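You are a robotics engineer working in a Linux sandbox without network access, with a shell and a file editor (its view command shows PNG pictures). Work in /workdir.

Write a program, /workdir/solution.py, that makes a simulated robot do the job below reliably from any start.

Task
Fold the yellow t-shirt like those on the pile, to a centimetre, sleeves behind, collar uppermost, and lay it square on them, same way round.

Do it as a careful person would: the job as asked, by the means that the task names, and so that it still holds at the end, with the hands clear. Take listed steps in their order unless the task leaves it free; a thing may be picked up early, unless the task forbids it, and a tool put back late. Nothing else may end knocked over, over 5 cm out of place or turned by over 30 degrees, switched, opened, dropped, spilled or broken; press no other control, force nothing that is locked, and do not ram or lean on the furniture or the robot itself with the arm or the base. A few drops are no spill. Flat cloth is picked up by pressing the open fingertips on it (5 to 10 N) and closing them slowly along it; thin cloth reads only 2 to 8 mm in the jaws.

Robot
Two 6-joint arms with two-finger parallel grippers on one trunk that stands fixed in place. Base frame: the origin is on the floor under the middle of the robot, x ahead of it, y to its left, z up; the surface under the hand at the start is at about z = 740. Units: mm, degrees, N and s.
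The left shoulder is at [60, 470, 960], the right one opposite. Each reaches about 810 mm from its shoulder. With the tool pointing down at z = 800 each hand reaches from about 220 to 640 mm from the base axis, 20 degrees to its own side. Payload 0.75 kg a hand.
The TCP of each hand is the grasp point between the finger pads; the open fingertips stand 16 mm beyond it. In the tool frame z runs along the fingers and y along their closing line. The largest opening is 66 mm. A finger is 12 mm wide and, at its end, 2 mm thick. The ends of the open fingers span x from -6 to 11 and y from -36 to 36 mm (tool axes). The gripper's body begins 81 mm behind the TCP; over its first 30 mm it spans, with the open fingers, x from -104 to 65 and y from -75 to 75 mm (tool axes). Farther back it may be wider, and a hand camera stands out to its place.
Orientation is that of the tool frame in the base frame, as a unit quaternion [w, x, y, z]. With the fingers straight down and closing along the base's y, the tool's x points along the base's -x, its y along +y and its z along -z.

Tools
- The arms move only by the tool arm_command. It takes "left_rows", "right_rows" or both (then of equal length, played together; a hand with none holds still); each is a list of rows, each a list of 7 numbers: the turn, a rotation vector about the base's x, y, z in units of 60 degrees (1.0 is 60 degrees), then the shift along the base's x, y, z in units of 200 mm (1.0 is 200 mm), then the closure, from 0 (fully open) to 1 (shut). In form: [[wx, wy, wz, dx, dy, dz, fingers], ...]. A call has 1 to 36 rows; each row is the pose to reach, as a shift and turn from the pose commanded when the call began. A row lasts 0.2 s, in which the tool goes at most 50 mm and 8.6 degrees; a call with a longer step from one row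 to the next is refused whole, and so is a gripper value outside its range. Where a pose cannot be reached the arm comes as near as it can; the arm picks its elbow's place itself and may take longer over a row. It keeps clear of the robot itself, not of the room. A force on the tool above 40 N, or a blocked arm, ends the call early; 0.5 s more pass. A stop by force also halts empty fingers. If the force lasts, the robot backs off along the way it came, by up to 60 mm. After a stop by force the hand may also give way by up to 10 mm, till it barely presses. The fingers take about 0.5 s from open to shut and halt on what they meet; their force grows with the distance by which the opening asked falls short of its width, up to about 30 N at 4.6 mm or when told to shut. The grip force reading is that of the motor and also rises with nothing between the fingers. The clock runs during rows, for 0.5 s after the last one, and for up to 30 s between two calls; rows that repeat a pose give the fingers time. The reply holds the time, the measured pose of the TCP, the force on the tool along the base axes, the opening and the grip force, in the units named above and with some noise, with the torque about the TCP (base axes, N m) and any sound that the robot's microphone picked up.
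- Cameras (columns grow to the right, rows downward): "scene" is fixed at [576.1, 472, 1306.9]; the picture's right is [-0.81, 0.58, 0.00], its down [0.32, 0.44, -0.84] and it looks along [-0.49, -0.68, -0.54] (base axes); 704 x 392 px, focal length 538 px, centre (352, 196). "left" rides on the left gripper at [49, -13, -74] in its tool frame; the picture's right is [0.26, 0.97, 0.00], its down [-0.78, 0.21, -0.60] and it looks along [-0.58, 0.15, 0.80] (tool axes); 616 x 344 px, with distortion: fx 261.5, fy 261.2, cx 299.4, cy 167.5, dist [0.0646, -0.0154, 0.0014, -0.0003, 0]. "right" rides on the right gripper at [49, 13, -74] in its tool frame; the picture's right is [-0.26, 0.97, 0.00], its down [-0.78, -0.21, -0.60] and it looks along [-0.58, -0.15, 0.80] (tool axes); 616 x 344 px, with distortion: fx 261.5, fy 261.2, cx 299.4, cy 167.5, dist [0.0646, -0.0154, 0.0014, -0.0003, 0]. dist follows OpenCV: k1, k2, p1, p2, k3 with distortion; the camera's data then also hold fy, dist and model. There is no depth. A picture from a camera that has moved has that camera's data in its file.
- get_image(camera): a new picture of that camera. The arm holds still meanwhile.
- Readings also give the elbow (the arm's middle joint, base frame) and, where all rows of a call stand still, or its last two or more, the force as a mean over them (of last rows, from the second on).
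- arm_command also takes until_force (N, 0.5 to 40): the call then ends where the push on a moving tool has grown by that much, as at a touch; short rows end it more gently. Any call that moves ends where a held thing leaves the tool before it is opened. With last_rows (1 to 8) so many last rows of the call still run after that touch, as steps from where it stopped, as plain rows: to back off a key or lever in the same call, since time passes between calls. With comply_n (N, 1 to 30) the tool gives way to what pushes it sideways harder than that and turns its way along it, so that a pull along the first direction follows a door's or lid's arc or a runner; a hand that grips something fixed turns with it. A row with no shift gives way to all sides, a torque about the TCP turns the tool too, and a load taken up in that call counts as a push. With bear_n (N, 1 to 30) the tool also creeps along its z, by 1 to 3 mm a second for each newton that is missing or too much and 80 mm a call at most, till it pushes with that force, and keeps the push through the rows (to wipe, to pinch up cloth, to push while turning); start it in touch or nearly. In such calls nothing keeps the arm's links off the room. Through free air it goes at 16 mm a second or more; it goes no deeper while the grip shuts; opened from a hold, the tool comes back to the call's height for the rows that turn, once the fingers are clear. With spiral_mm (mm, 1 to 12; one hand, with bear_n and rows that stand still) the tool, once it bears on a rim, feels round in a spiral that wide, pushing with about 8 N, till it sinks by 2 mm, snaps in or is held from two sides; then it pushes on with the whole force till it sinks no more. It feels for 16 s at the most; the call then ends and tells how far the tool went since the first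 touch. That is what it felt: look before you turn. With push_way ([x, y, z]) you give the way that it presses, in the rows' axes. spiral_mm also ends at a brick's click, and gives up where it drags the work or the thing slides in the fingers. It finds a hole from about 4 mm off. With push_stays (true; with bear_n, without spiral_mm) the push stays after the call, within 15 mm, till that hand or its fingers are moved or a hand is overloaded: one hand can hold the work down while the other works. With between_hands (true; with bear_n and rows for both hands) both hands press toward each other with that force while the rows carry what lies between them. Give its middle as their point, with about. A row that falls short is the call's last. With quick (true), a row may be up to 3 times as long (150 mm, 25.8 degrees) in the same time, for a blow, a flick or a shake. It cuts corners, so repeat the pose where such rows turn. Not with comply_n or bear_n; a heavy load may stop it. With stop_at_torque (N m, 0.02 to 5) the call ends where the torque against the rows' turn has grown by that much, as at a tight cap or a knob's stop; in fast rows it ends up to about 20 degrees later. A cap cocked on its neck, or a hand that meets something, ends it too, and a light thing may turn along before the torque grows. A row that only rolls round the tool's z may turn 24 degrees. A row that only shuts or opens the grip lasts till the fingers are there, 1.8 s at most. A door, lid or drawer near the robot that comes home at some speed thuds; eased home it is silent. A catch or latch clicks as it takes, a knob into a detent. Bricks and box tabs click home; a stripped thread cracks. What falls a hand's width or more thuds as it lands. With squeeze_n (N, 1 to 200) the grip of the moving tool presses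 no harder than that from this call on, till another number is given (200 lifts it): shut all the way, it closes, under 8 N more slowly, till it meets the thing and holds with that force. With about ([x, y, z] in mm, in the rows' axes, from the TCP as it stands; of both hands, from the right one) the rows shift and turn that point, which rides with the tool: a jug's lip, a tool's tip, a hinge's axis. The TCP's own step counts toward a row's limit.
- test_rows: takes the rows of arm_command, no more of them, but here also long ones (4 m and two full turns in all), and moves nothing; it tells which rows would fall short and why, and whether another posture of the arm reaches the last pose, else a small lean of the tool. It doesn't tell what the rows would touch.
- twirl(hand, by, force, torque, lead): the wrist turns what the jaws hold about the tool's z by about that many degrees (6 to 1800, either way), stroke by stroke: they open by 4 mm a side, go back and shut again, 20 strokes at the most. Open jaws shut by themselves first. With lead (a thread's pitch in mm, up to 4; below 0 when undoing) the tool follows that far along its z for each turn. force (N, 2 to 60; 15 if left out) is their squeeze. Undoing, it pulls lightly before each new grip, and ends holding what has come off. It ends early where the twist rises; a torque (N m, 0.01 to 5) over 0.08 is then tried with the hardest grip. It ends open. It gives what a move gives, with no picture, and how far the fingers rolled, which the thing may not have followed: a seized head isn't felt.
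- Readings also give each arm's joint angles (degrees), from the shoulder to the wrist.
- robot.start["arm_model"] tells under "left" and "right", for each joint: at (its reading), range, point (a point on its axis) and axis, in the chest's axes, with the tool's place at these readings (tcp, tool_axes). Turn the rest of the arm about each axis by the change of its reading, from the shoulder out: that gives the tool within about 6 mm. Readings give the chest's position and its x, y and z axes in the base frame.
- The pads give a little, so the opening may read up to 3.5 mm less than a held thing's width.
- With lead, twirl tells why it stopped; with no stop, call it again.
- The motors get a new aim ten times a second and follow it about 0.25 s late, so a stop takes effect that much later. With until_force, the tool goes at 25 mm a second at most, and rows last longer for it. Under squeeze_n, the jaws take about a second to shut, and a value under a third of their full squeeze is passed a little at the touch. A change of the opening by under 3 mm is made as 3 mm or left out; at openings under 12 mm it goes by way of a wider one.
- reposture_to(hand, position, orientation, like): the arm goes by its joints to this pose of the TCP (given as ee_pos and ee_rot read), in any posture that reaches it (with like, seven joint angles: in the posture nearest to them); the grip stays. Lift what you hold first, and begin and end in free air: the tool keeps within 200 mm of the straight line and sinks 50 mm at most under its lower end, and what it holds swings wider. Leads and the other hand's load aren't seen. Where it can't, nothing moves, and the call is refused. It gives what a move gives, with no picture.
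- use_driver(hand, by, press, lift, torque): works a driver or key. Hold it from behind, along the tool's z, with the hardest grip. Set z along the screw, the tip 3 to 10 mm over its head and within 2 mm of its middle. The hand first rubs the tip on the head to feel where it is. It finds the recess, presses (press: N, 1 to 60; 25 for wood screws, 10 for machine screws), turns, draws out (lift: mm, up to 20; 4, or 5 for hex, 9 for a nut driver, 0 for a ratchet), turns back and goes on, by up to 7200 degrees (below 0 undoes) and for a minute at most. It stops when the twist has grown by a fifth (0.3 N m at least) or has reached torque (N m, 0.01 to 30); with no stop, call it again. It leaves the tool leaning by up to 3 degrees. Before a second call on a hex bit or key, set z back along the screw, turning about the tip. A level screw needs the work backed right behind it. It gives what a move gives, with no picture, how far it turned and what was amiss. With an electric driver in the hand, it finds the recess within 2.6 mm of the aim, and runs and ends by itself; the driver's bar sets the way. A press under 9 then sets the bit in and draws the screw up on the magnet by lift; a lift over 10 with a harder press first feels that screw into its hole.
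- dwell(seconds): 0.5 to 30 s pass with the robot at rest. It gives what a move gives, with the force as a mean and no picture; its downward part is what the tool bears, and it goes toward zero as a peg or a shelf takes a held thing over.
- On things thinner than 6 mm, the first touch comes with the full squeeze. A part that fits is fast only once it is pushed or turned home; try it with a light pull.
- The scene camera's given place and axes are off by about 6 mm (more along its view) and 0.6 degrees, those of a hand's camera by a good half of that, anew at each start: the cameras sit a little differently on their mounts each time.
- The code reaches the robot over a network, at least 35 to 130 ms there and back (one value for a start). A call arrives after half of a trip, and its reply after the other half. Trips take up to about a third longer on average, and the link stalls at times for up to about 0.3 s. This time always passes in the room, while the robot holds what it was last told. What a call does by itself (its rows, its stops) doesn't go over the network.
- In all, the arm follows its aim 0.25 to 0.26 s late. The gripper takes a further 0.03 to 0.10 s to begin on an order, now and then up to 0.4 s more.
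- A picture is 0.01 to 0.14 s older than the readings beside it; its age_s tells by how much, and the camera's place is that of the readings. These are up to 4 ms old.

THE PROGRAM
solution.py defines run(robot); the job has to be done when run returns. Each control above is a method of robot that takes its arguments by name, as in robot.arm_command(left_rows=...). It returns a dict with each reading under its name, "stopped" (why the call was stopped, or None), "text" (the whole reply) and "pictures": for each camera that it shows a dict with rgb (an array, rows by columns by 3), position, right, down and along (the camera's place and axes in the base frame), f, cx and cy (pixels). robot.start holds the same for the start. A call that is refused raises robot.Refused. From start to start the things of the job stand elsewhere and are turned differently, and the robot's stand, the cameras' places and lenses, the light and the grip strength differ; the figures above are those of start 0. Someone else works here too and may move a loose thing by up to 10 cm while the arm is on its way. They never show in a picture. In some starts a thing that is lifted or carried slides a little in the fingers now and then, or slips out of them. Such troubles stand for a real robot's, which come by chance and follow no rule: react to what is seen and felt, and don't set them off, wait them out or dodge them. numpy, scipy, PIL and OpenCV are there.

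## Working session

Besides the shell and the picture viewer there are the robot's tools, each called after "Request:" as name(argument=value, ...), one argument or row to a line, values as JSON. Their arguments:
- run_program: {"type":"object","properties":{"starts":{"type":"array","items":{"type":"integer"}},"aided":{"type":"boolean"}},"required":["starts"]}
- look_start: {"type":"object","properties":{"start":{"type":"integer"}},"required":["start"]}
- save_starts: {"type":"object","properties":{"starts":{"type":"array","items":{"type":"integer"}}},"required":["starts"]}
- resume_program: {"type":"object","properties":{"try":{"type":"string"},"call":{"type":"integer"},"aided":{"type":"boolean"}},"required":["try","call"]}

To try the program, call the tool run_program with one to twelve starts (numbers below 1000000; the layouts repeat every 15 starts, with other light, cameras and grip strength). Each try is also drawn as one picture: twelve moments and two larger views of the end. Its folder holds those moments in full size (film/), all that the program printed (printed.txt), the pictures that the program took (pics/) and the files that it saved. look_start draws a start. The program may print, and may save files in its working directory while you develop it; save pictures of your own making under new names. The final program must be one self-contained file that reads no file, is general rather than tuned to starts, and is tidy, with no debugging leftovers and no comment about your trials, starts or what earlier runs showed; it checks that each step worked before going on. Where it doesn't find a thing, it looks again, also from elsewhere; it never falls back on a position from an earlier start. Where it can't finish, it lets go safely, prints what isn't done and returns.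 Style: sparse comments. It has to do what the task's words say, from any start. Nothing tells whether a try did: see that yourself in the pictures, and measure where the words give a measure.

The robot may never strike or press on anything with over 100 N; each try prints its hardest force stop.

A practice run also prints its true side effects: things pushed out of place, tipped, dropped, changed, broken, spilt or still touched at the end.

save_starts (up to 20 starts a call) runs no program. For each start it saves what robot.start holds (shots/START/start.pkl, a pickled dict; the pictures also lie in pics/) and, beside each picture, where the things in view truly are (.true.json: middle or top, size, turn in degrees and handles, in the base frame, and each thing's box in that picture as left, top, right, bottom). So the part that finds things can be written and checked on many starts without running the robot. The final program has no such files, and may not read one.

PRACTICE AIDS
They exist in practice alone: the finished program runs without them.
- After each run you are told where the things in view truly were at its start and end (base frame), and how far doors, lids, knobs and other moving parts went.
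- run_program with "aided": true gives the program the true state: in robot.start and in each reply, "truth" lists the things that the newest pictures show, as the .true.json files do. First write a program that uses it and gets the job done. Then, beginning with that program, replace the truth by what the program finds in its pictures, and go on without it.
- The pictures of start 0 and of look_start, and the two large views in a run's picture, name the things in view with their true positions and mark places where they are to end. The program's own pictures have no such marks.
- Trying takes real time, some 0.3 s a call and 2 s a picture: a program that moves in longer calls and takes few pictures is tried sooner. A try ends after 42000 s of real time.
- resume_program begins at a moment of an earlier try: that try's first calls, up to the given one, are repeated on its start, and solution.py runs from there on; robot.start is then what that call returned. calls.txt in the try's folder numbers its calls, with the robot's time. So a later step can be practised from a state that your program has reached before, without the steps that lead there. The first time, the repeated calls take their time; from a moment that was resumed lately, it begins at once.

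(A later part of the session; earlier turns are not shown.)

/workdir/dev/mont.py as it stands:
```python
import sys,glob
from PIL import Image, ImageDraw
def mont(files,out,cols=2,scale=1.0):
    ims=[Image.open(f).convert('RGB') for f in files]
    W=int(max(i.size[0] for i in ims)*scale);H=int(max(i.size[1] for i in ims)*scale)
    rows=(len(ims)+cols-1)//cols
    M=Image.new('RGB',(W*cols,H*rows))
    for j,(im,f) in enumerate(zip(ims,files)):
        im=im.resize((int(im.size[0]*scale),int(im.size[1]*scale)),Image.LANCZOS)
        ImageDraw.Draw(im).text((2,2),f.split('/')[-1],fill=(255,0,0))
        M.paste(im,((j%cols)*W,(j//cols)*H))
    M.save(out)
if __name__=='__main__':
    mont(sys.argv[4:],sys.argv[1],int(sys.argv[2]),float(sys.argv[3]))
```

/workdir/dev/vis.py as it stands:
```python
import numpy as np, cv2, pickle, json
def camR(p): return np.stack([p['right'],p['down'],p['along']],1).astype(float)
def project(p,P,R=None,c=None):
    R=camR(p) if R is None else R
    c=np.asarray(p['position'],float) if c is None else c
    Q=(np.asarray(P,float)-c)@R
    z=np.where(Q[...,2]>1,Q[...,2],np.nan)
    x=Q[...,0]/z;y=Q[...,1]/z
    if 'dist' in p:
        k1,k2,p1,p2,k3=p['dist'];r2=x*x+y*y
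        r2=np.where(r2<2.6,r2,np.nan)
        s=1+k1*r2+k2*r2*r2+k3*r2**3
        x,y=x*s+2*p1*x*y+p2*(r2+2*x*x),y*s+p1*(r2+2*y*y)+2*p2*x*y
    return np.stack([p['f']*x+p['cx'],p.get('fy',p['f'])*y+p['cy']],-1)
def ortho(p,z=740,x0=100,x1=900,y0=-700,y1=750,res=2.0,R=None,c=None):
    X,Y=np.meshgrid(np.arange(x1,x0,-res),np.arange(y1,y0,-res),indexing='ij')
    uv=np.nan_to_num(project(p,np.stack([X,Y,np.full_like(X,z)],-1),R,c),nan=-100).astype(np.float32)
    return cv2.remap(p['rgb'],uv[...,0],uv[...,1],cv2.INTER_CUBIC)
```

View /workdir/tmp/a.png

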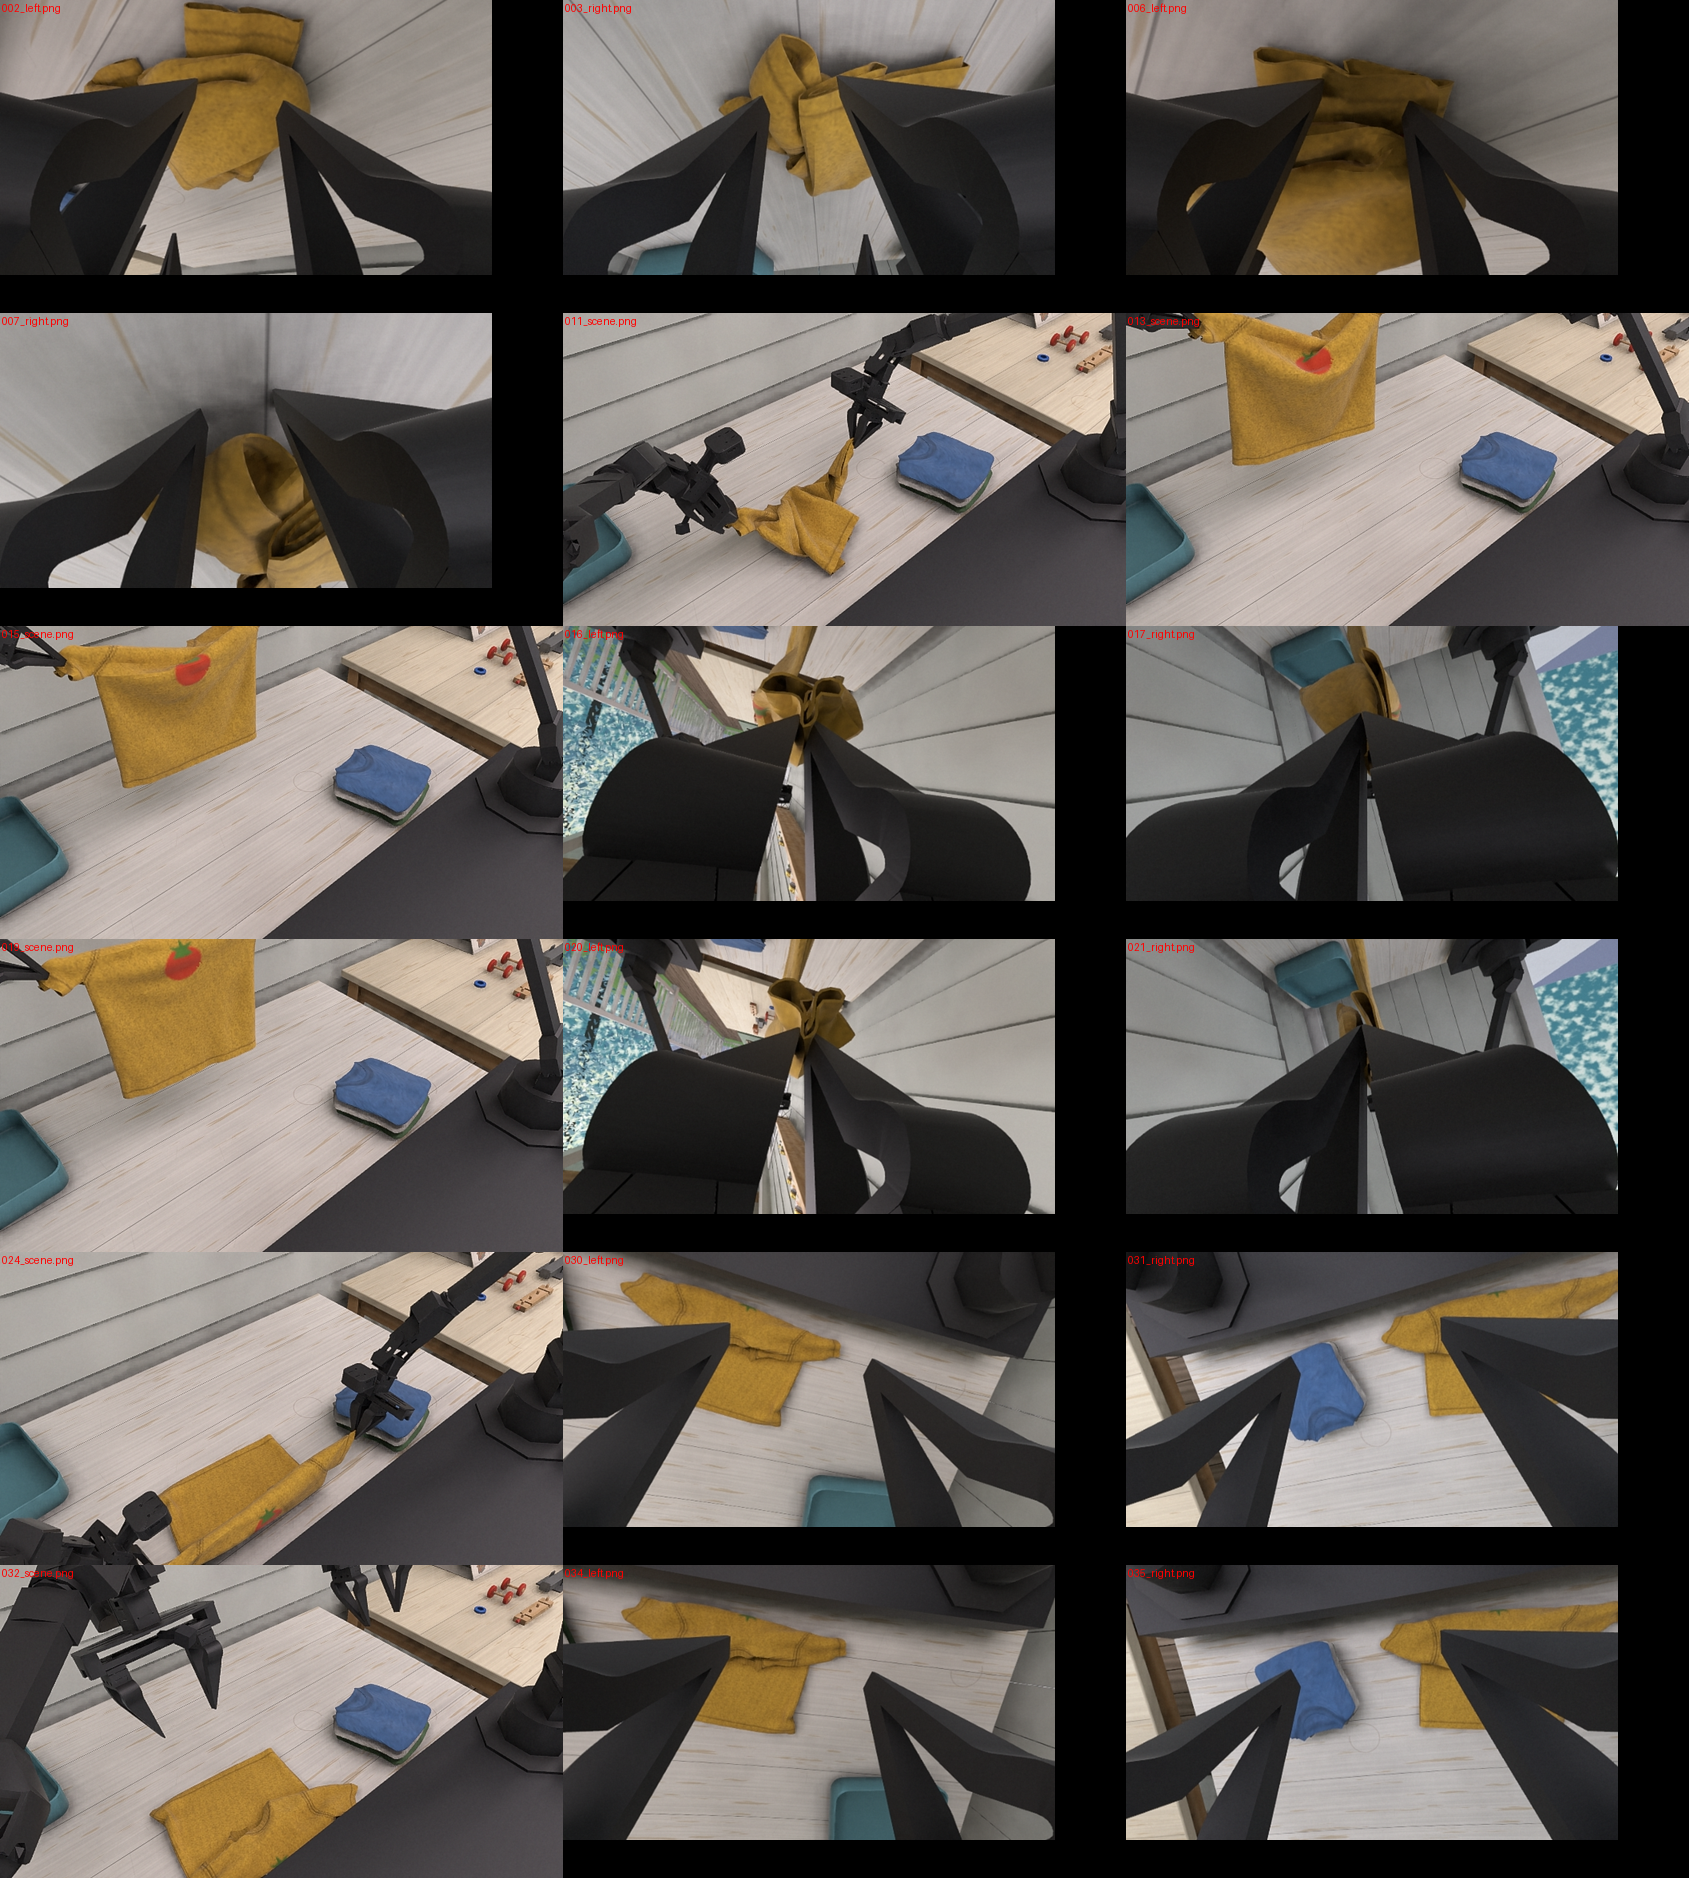

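```bash
cd /workdir; cut -c1-200 runs/005_start11/printed.txt | head -9; cut -c1-200 runs/005_start8/printed.txt | head -9; python3 dev/mont.py tmp/a.png 3 0.8 $(ls runs/005_start11/pics/*.png | grep -v 000_) $(ls runs/005_start8/pics/*.png | grep -v 000_)
```

```text
start 11 1798637806.3104134
[1] t=2.4 real 7.5 stopped None r cmd [ 400. -300. 1050.] at [ 401.4 -300.2 1048.9] F [6.2, 2.2, 2.2] open 66.0
[2] t=4.6 real 5.9 stopped None l cmd [350. 119. 846.] at [348.1 119.2 853.2] F [-0.3, -2.1, 2.9] open 39.1
[3] image left real 1.6
[4] t=6.7 real 42.1 stopped None l cmd [351. 120. 746.] at [350.2 118.2 759.6] F [-3.8, 4.5, 17.8] open 38.8
[5] image left real 5.1
[6] t=14.0 real 277.3 stopped None l cmd [351. 120. 746.] at [354.4 119.1 758.6] F [-0.2, 1.9, 13.5] open 5.4
[7] t=16.0 real 48.2 stopped None l cmd [ 420.  100. 1000.] at [418.8 100.2 985.4] F [0.9, -1.8, -4.3] open 5.0
[8] image scene real 2.3
start 8 1798637808.0350745
[1] t=2.9 real 7.8 stopped None l cmd [307. -57. 845.] at [304.8 -52.8 843.4] F [-4.4, 9.7, -0.4] open 33.1
[2] image left real 2.6
[3] t=5.0 real 50.2 stopped None l cmd [309. -61. 745.] at [308.9 -62.3 757.5] F [-1.9, 6.3, 12.2] open 32.9
[4] image left real 6.8
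[5] t=11.8 real 243.1 stopped None l cmd [309. -61. 745.] at [314.1 -62.4 757.6] F [2.5, -1.0, 12.2] open 2.2
[6] t=14.2 real 42.0 stopped None l cmd [ 420.  100. 1000.] at [420.  102.8 981.7] F [0.2, -1.0, -4.4] open 1.9
[7] image scene real 2.6
   truth {'centre': [422.0, 32.0, 794.0], 'corners': [[508.0, -55.0, 751.0], [422.0, 153.0, 942.0], [322.0, 61.0, 742.0], [429.0, -103.0, 772.0]], 'top_z': 976.0, 'own_corners': [[433.0, 149.0, 940.0]
```

View /workdir/tmp/a.png

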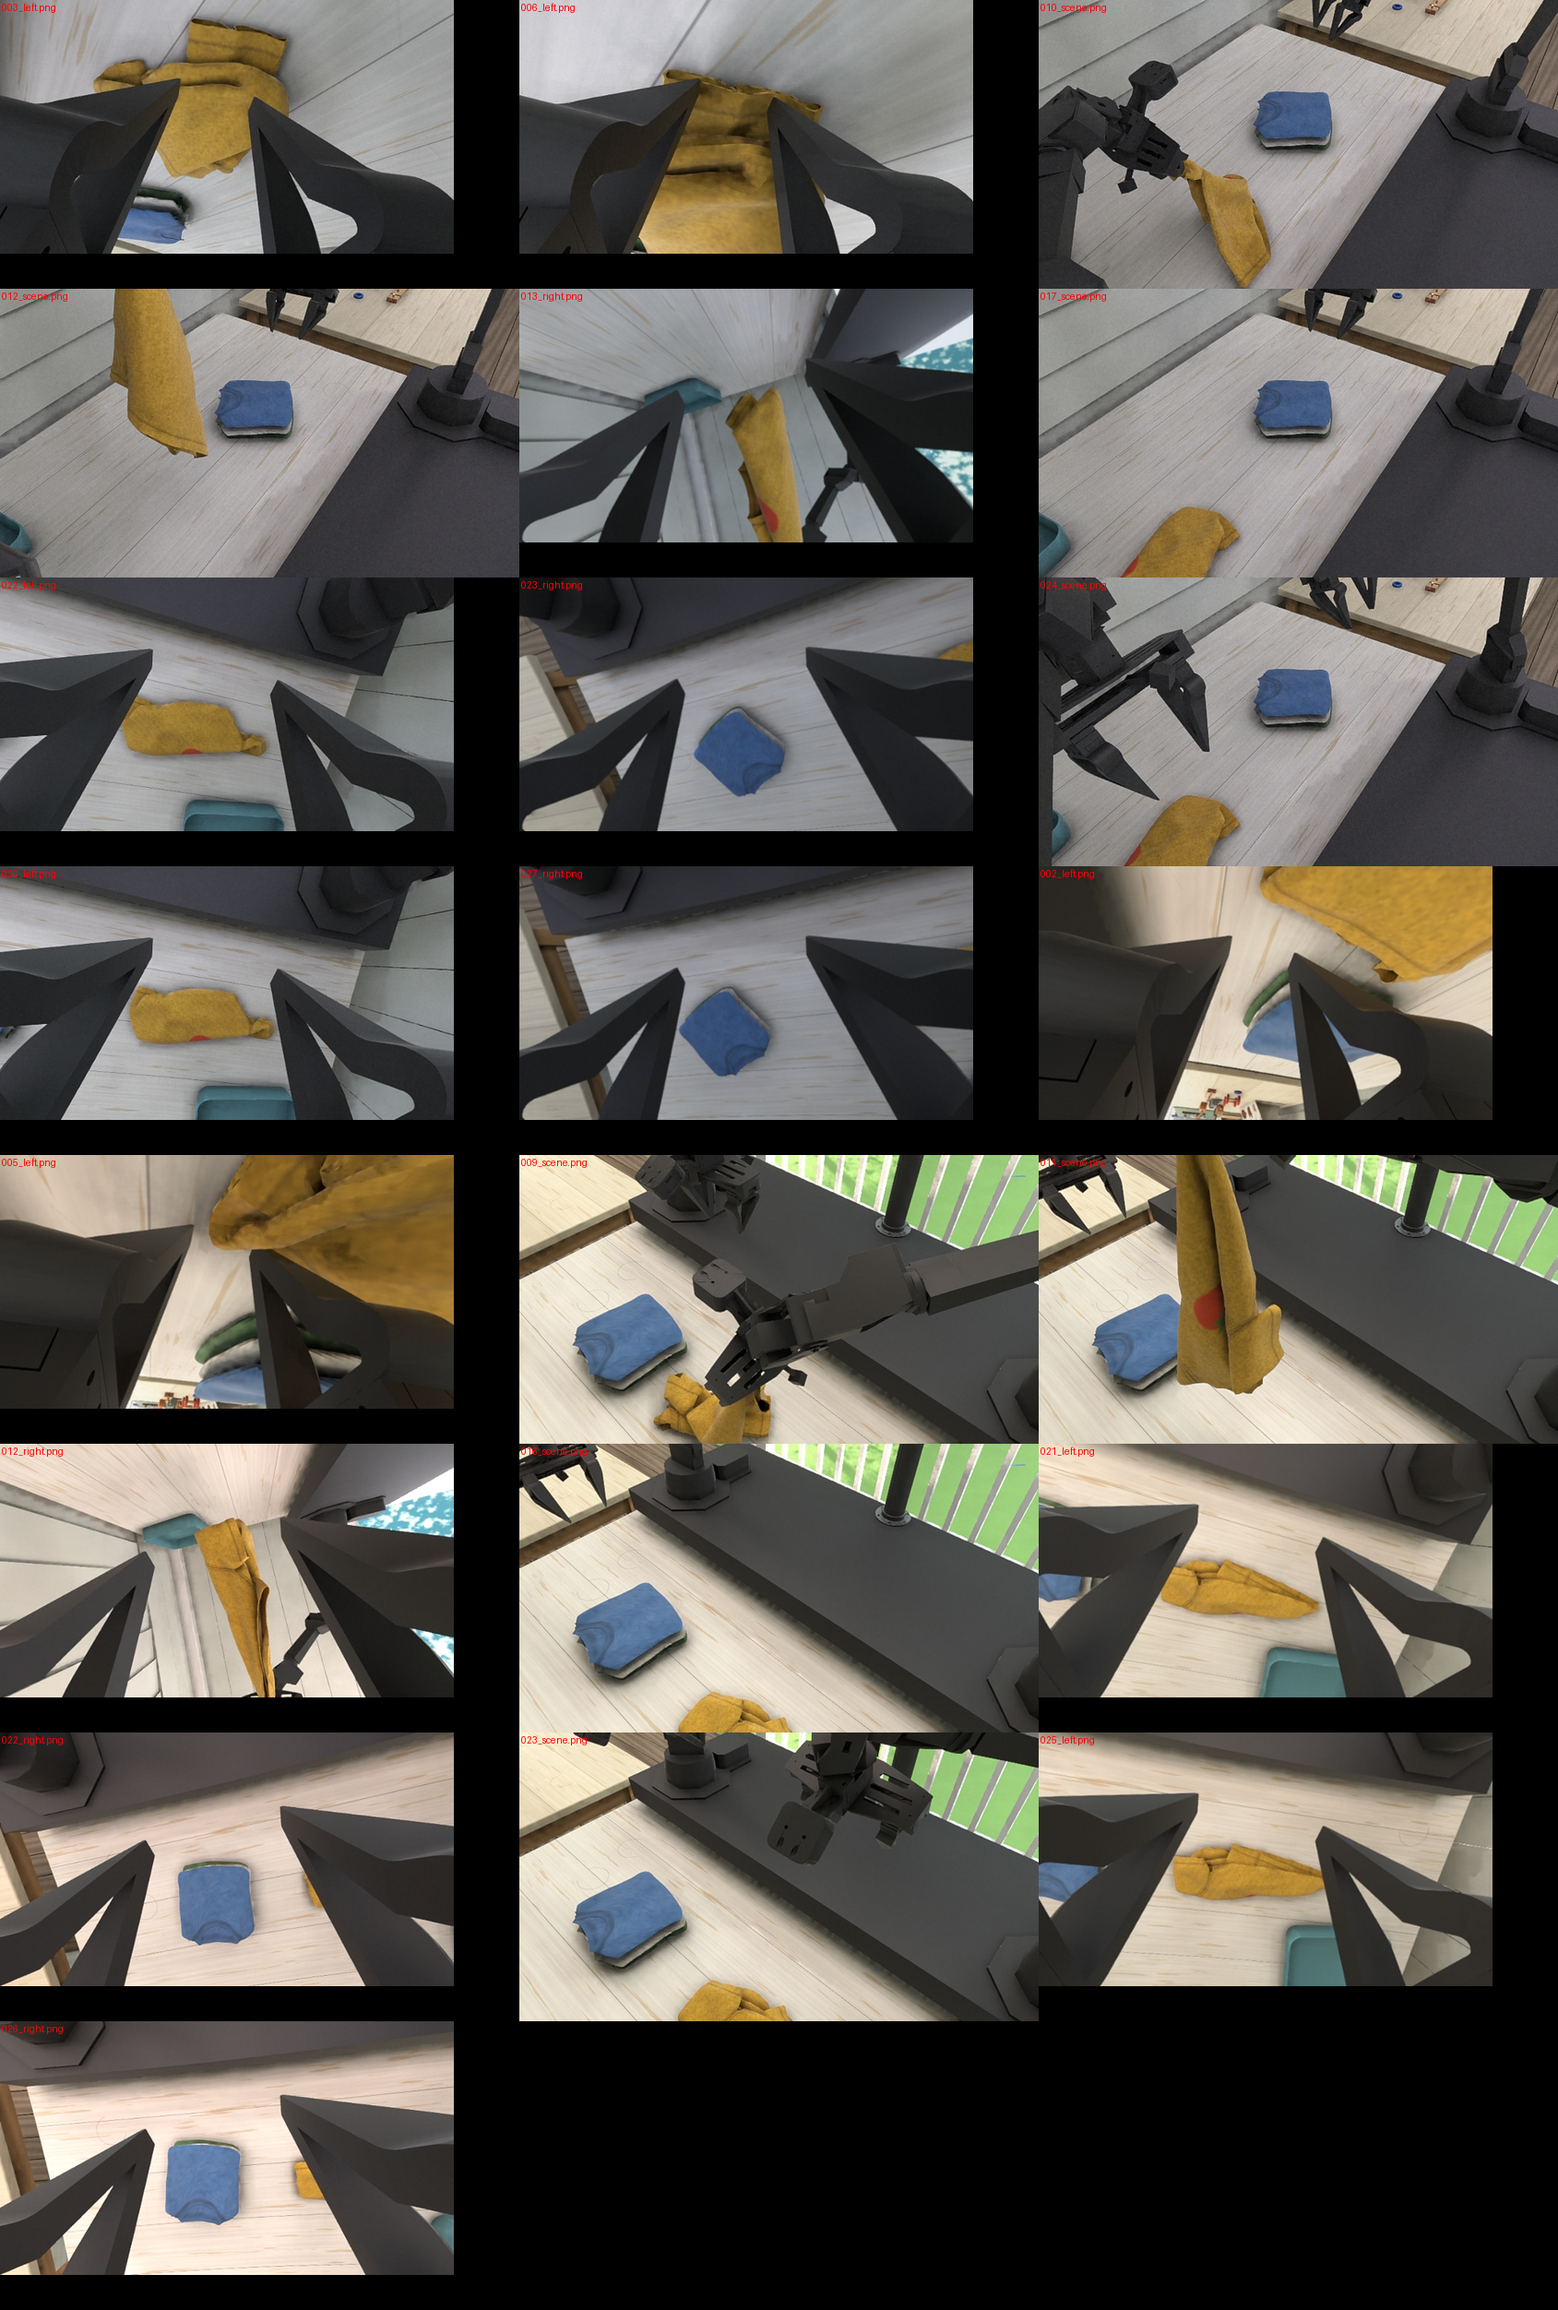

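```bash
cd /workdir; python3 -c "
import pickle
seen=set()
for s in [5,11,8,0]:
    L=pickle.load(open(f'runs/005_start{s}/log.pkl','rb'))
    for i,d in enumerate(L):
        if d['tag']!='move': continue
        for l in d['text'].split('\n'):
            k=l.split(':')[0]
            if k.startswith(('left_','right_','chest','t')) and k not in('left_x',) and len(k)<22 or 'joints allow' in k: continue
            print(s,i+1,l, [k for k in d if k not in L[0]])
"; cut -c1-200 runs/005_start0/printed.txt | head -16
```

```text
5 10 left hand out of reach, approached as far as the arm can: row 8 (row 8: the arm is stretched; short by 5.0 mm and 0.0 degrees) ['left hand out of reach, approached as far as the arm can', 'right hand out of reach, approached as far as the arm can']
5 10 right hand out of reach, approached as far as the arm can: row 8 (row 8: the arm is stretched; short by 7.0 mm and 0.0 degrees) ['left hand out of reach, approached as far as the arm can', 'right hand out of reach, approached as far as the arm can']
5 23 left hand out of reach, approached as far as the arm can: row 2 (row 2: the arm would meet the robot's body; short by 7.0 mm and 0.0 degrees) ['left hand out of reach, approached as far as the arm can', 'right hand out of reach, approached as far as the arm can']
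5 23 right hand out of reach, approached as far as the arm can: row 2 (row 2: the arm would meet the robot's body; short by 7.0 mm and 0.0 degrees) ['left hand out of reach, approached as far as the arm can', 'right hand out of reach, approached as far as the arm can']
5 30 right hand out of reach, approached as far as the arm can: row 1 (row 1: joint 5 at its end (1 is at the shoulder); short by 3.0 mm and 1.0 degrees) ['right hand out of reach, approached as far as the arm can']
11 12 left hand out of reach, approached as far as the arm can: row 4 (row 4: the arm is stretched; short by 37.0 mm and 0.0 degrees) ['left hand out of reach, approached as far as the arm can', "left joints allow a turn about the tool's z of"]
11 21 left hand out of reach, approached as far as the arm can: row 1 (row 1: joint 5 at its end (1 is at the shoulder); short by 10.0 mm and 3.0 degrees) ['left hand out of reach, approached as far as the arm can', "left joints allow a turn about the tool's z of"]
8 20 left hand out of reach, approached as far as the arm can: row 2 (row 2: joint 5 at its end (1 is at the shoulder); short by 22.0 mm and 8.0 degrees) ['left hand out of reach, approached as far as the arm can', 'right hand out of reach, approached as far as the arm can', "right joints allow a turn about the tool's z of"]
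8 20 right hand out of reach, approached as far as the arm can: row 2 (row 2: joint 5 at its end (1 is at the shoulder); short by 20.0 mm and 8.0 degrees) ['left hand out of reach, approached as far as the arm can', 'right hand out of reach, approached as far as the arm can', "right joints allow a turn about the tool's z of"]
0 4 left hand out of reach, approached as far as the arm can: row 9 (row 9: joint 5 at its end (1 is at the shoulder); short by 14.0 mm and 1.0 degrees) ['left hand out of reach, approached as far as the arm can']
0 19 right hand out of reach, approached as far as the arm can: row 6 (row 6: joint 5 at its end (1 is at the shoulder); short by 26.0 mm and 5.0 degrees) ['right hand out of reach, approached as far as the arm can']
0 28 right hand out of reach, approached as far as the arm can: row 9 (row 9: joint 5 at its end (1 is at the shoulder); short by 7.0 mm and 2.0 degrees) ['right hand out of reach, approached as far as the arm can']
0 40 left hand out of reach, approached as far as the arm can: row 12 (row 12: joint 5 at its end (1 is at the shoulder); short by 6.0 mm and 1.0 degrees) ['left hand out of reach, approached as far as the arm can']
start 0 1798637810.6268795
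[1] t=3.0 real 8.7 stopped None l cmd [426. 197. 908.] at [422.9 198.4 908.8] F [-7.8, 5.1, -1.1] open 65.9 | r cmd [ 418. -312. 1009.] at [ 415.9 -309.4 1004.6] F [7.1, 5.1, 0.2] open 65.9
[2] image left real 1.7
[3] image right real 1.6
[4] t=5.7 real 7.3 stopped None l cmd [ 483.  138. 1046.] at [460.9 163.3 993. ] F [-8.5, 4.4, -1.2] open 65.9 | r cmd [ 338. -236.  906.] at [ 359.6 -259.3  940.7] F [1.7, 1.5, 3.1] open 65.9
[5] image left real 1.6
[6] image right real 1.8
[7] t=9.3 real 10.3 stopped None l cmd [ 420.  226. 1099.] at [ 397.4  248.8 1041.4] F [7.6, -6.3, 2.8] open 65.9 | r cmd [ 439. -227.  927.] at [ 459.8 -253.4  959.4] F [-5.7, -4.3, 0.5] open 65.9
[8] image left real 1.2
[9] image right real 1.1
[10] t=12.4 real 8.5 stopped None l cmd [ 386.  352. 1087.] at [ 363.8  373.2 1032.1] F [8.2, -2.3, 3.4] open 65.9 | r cmd [ 415. -214.  978.] at [ 437.6 -237.5 1000.4] F [1.7, 2.1, -3.3] open 65.9
[11] image left real 1.8
[12] image right real 1.5
[13] t=14.1 real 3.7 stopped None l cmd [ 282.  338. 1057.] at [ 257.1  361.8 1007.9] F [6.2, -2.1, 2.1] open 65.9 | r cmd [ 347. -168.  990.] at [ 373.  -189.6 1018.3] F [5.1, 7.4, 1.2] open 65.9
[14] image left real 1.2
[15] image right real 1.5
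```

```bash
cd /workdir; python3 dev/mont.py tmp/a.png 4 0.62 $(ls runs/005_start0/pics/*.png | grep -v 000_| head -28)
python3 -c "
import sys;sys.path.insert(0,'dev')
from vis import *
L=pickle.load(open('runs/005_start0/log.pkl','rb'))
P=[(k,p) for d in L for k,p in d['pictures'].items()]
ims=[]
for k,p in [P[0],P[3],P[4],P[-1]]:
    o=ortho(p,res=1.5,x0=150,x1=750,y0=-550,y1=550)
    g=cv2.cvtColor(o,cv2.COLOR_RGB2GRAY).astype(np.float32)
    g=np.log(g+5)
    h=cv2.GaussianBlur(g,(0,0),1)-cv2.GaussianBlur(g,(0,0),6)
    b=np.log(o[...,0]+5.)-np.log(o[...,2]+5.)
    b=cv2.GaussianBlur(b,(0,0),1)-cv2.GaussianBlur(b,(0,0),6)
    ims.append(np.hstack([np.clip(128+h*2000,0,255),np.clip(128+b*2000,0,255)]))
cv2.imwrite('tmp/b.png',np.vstack(ims))
"
```

```text
[ WARN:0@1.228] global loadsave.cpp:1063 imwrite_ Unsupported depth image for selected encoder is fallbacked to CV_8U.
```

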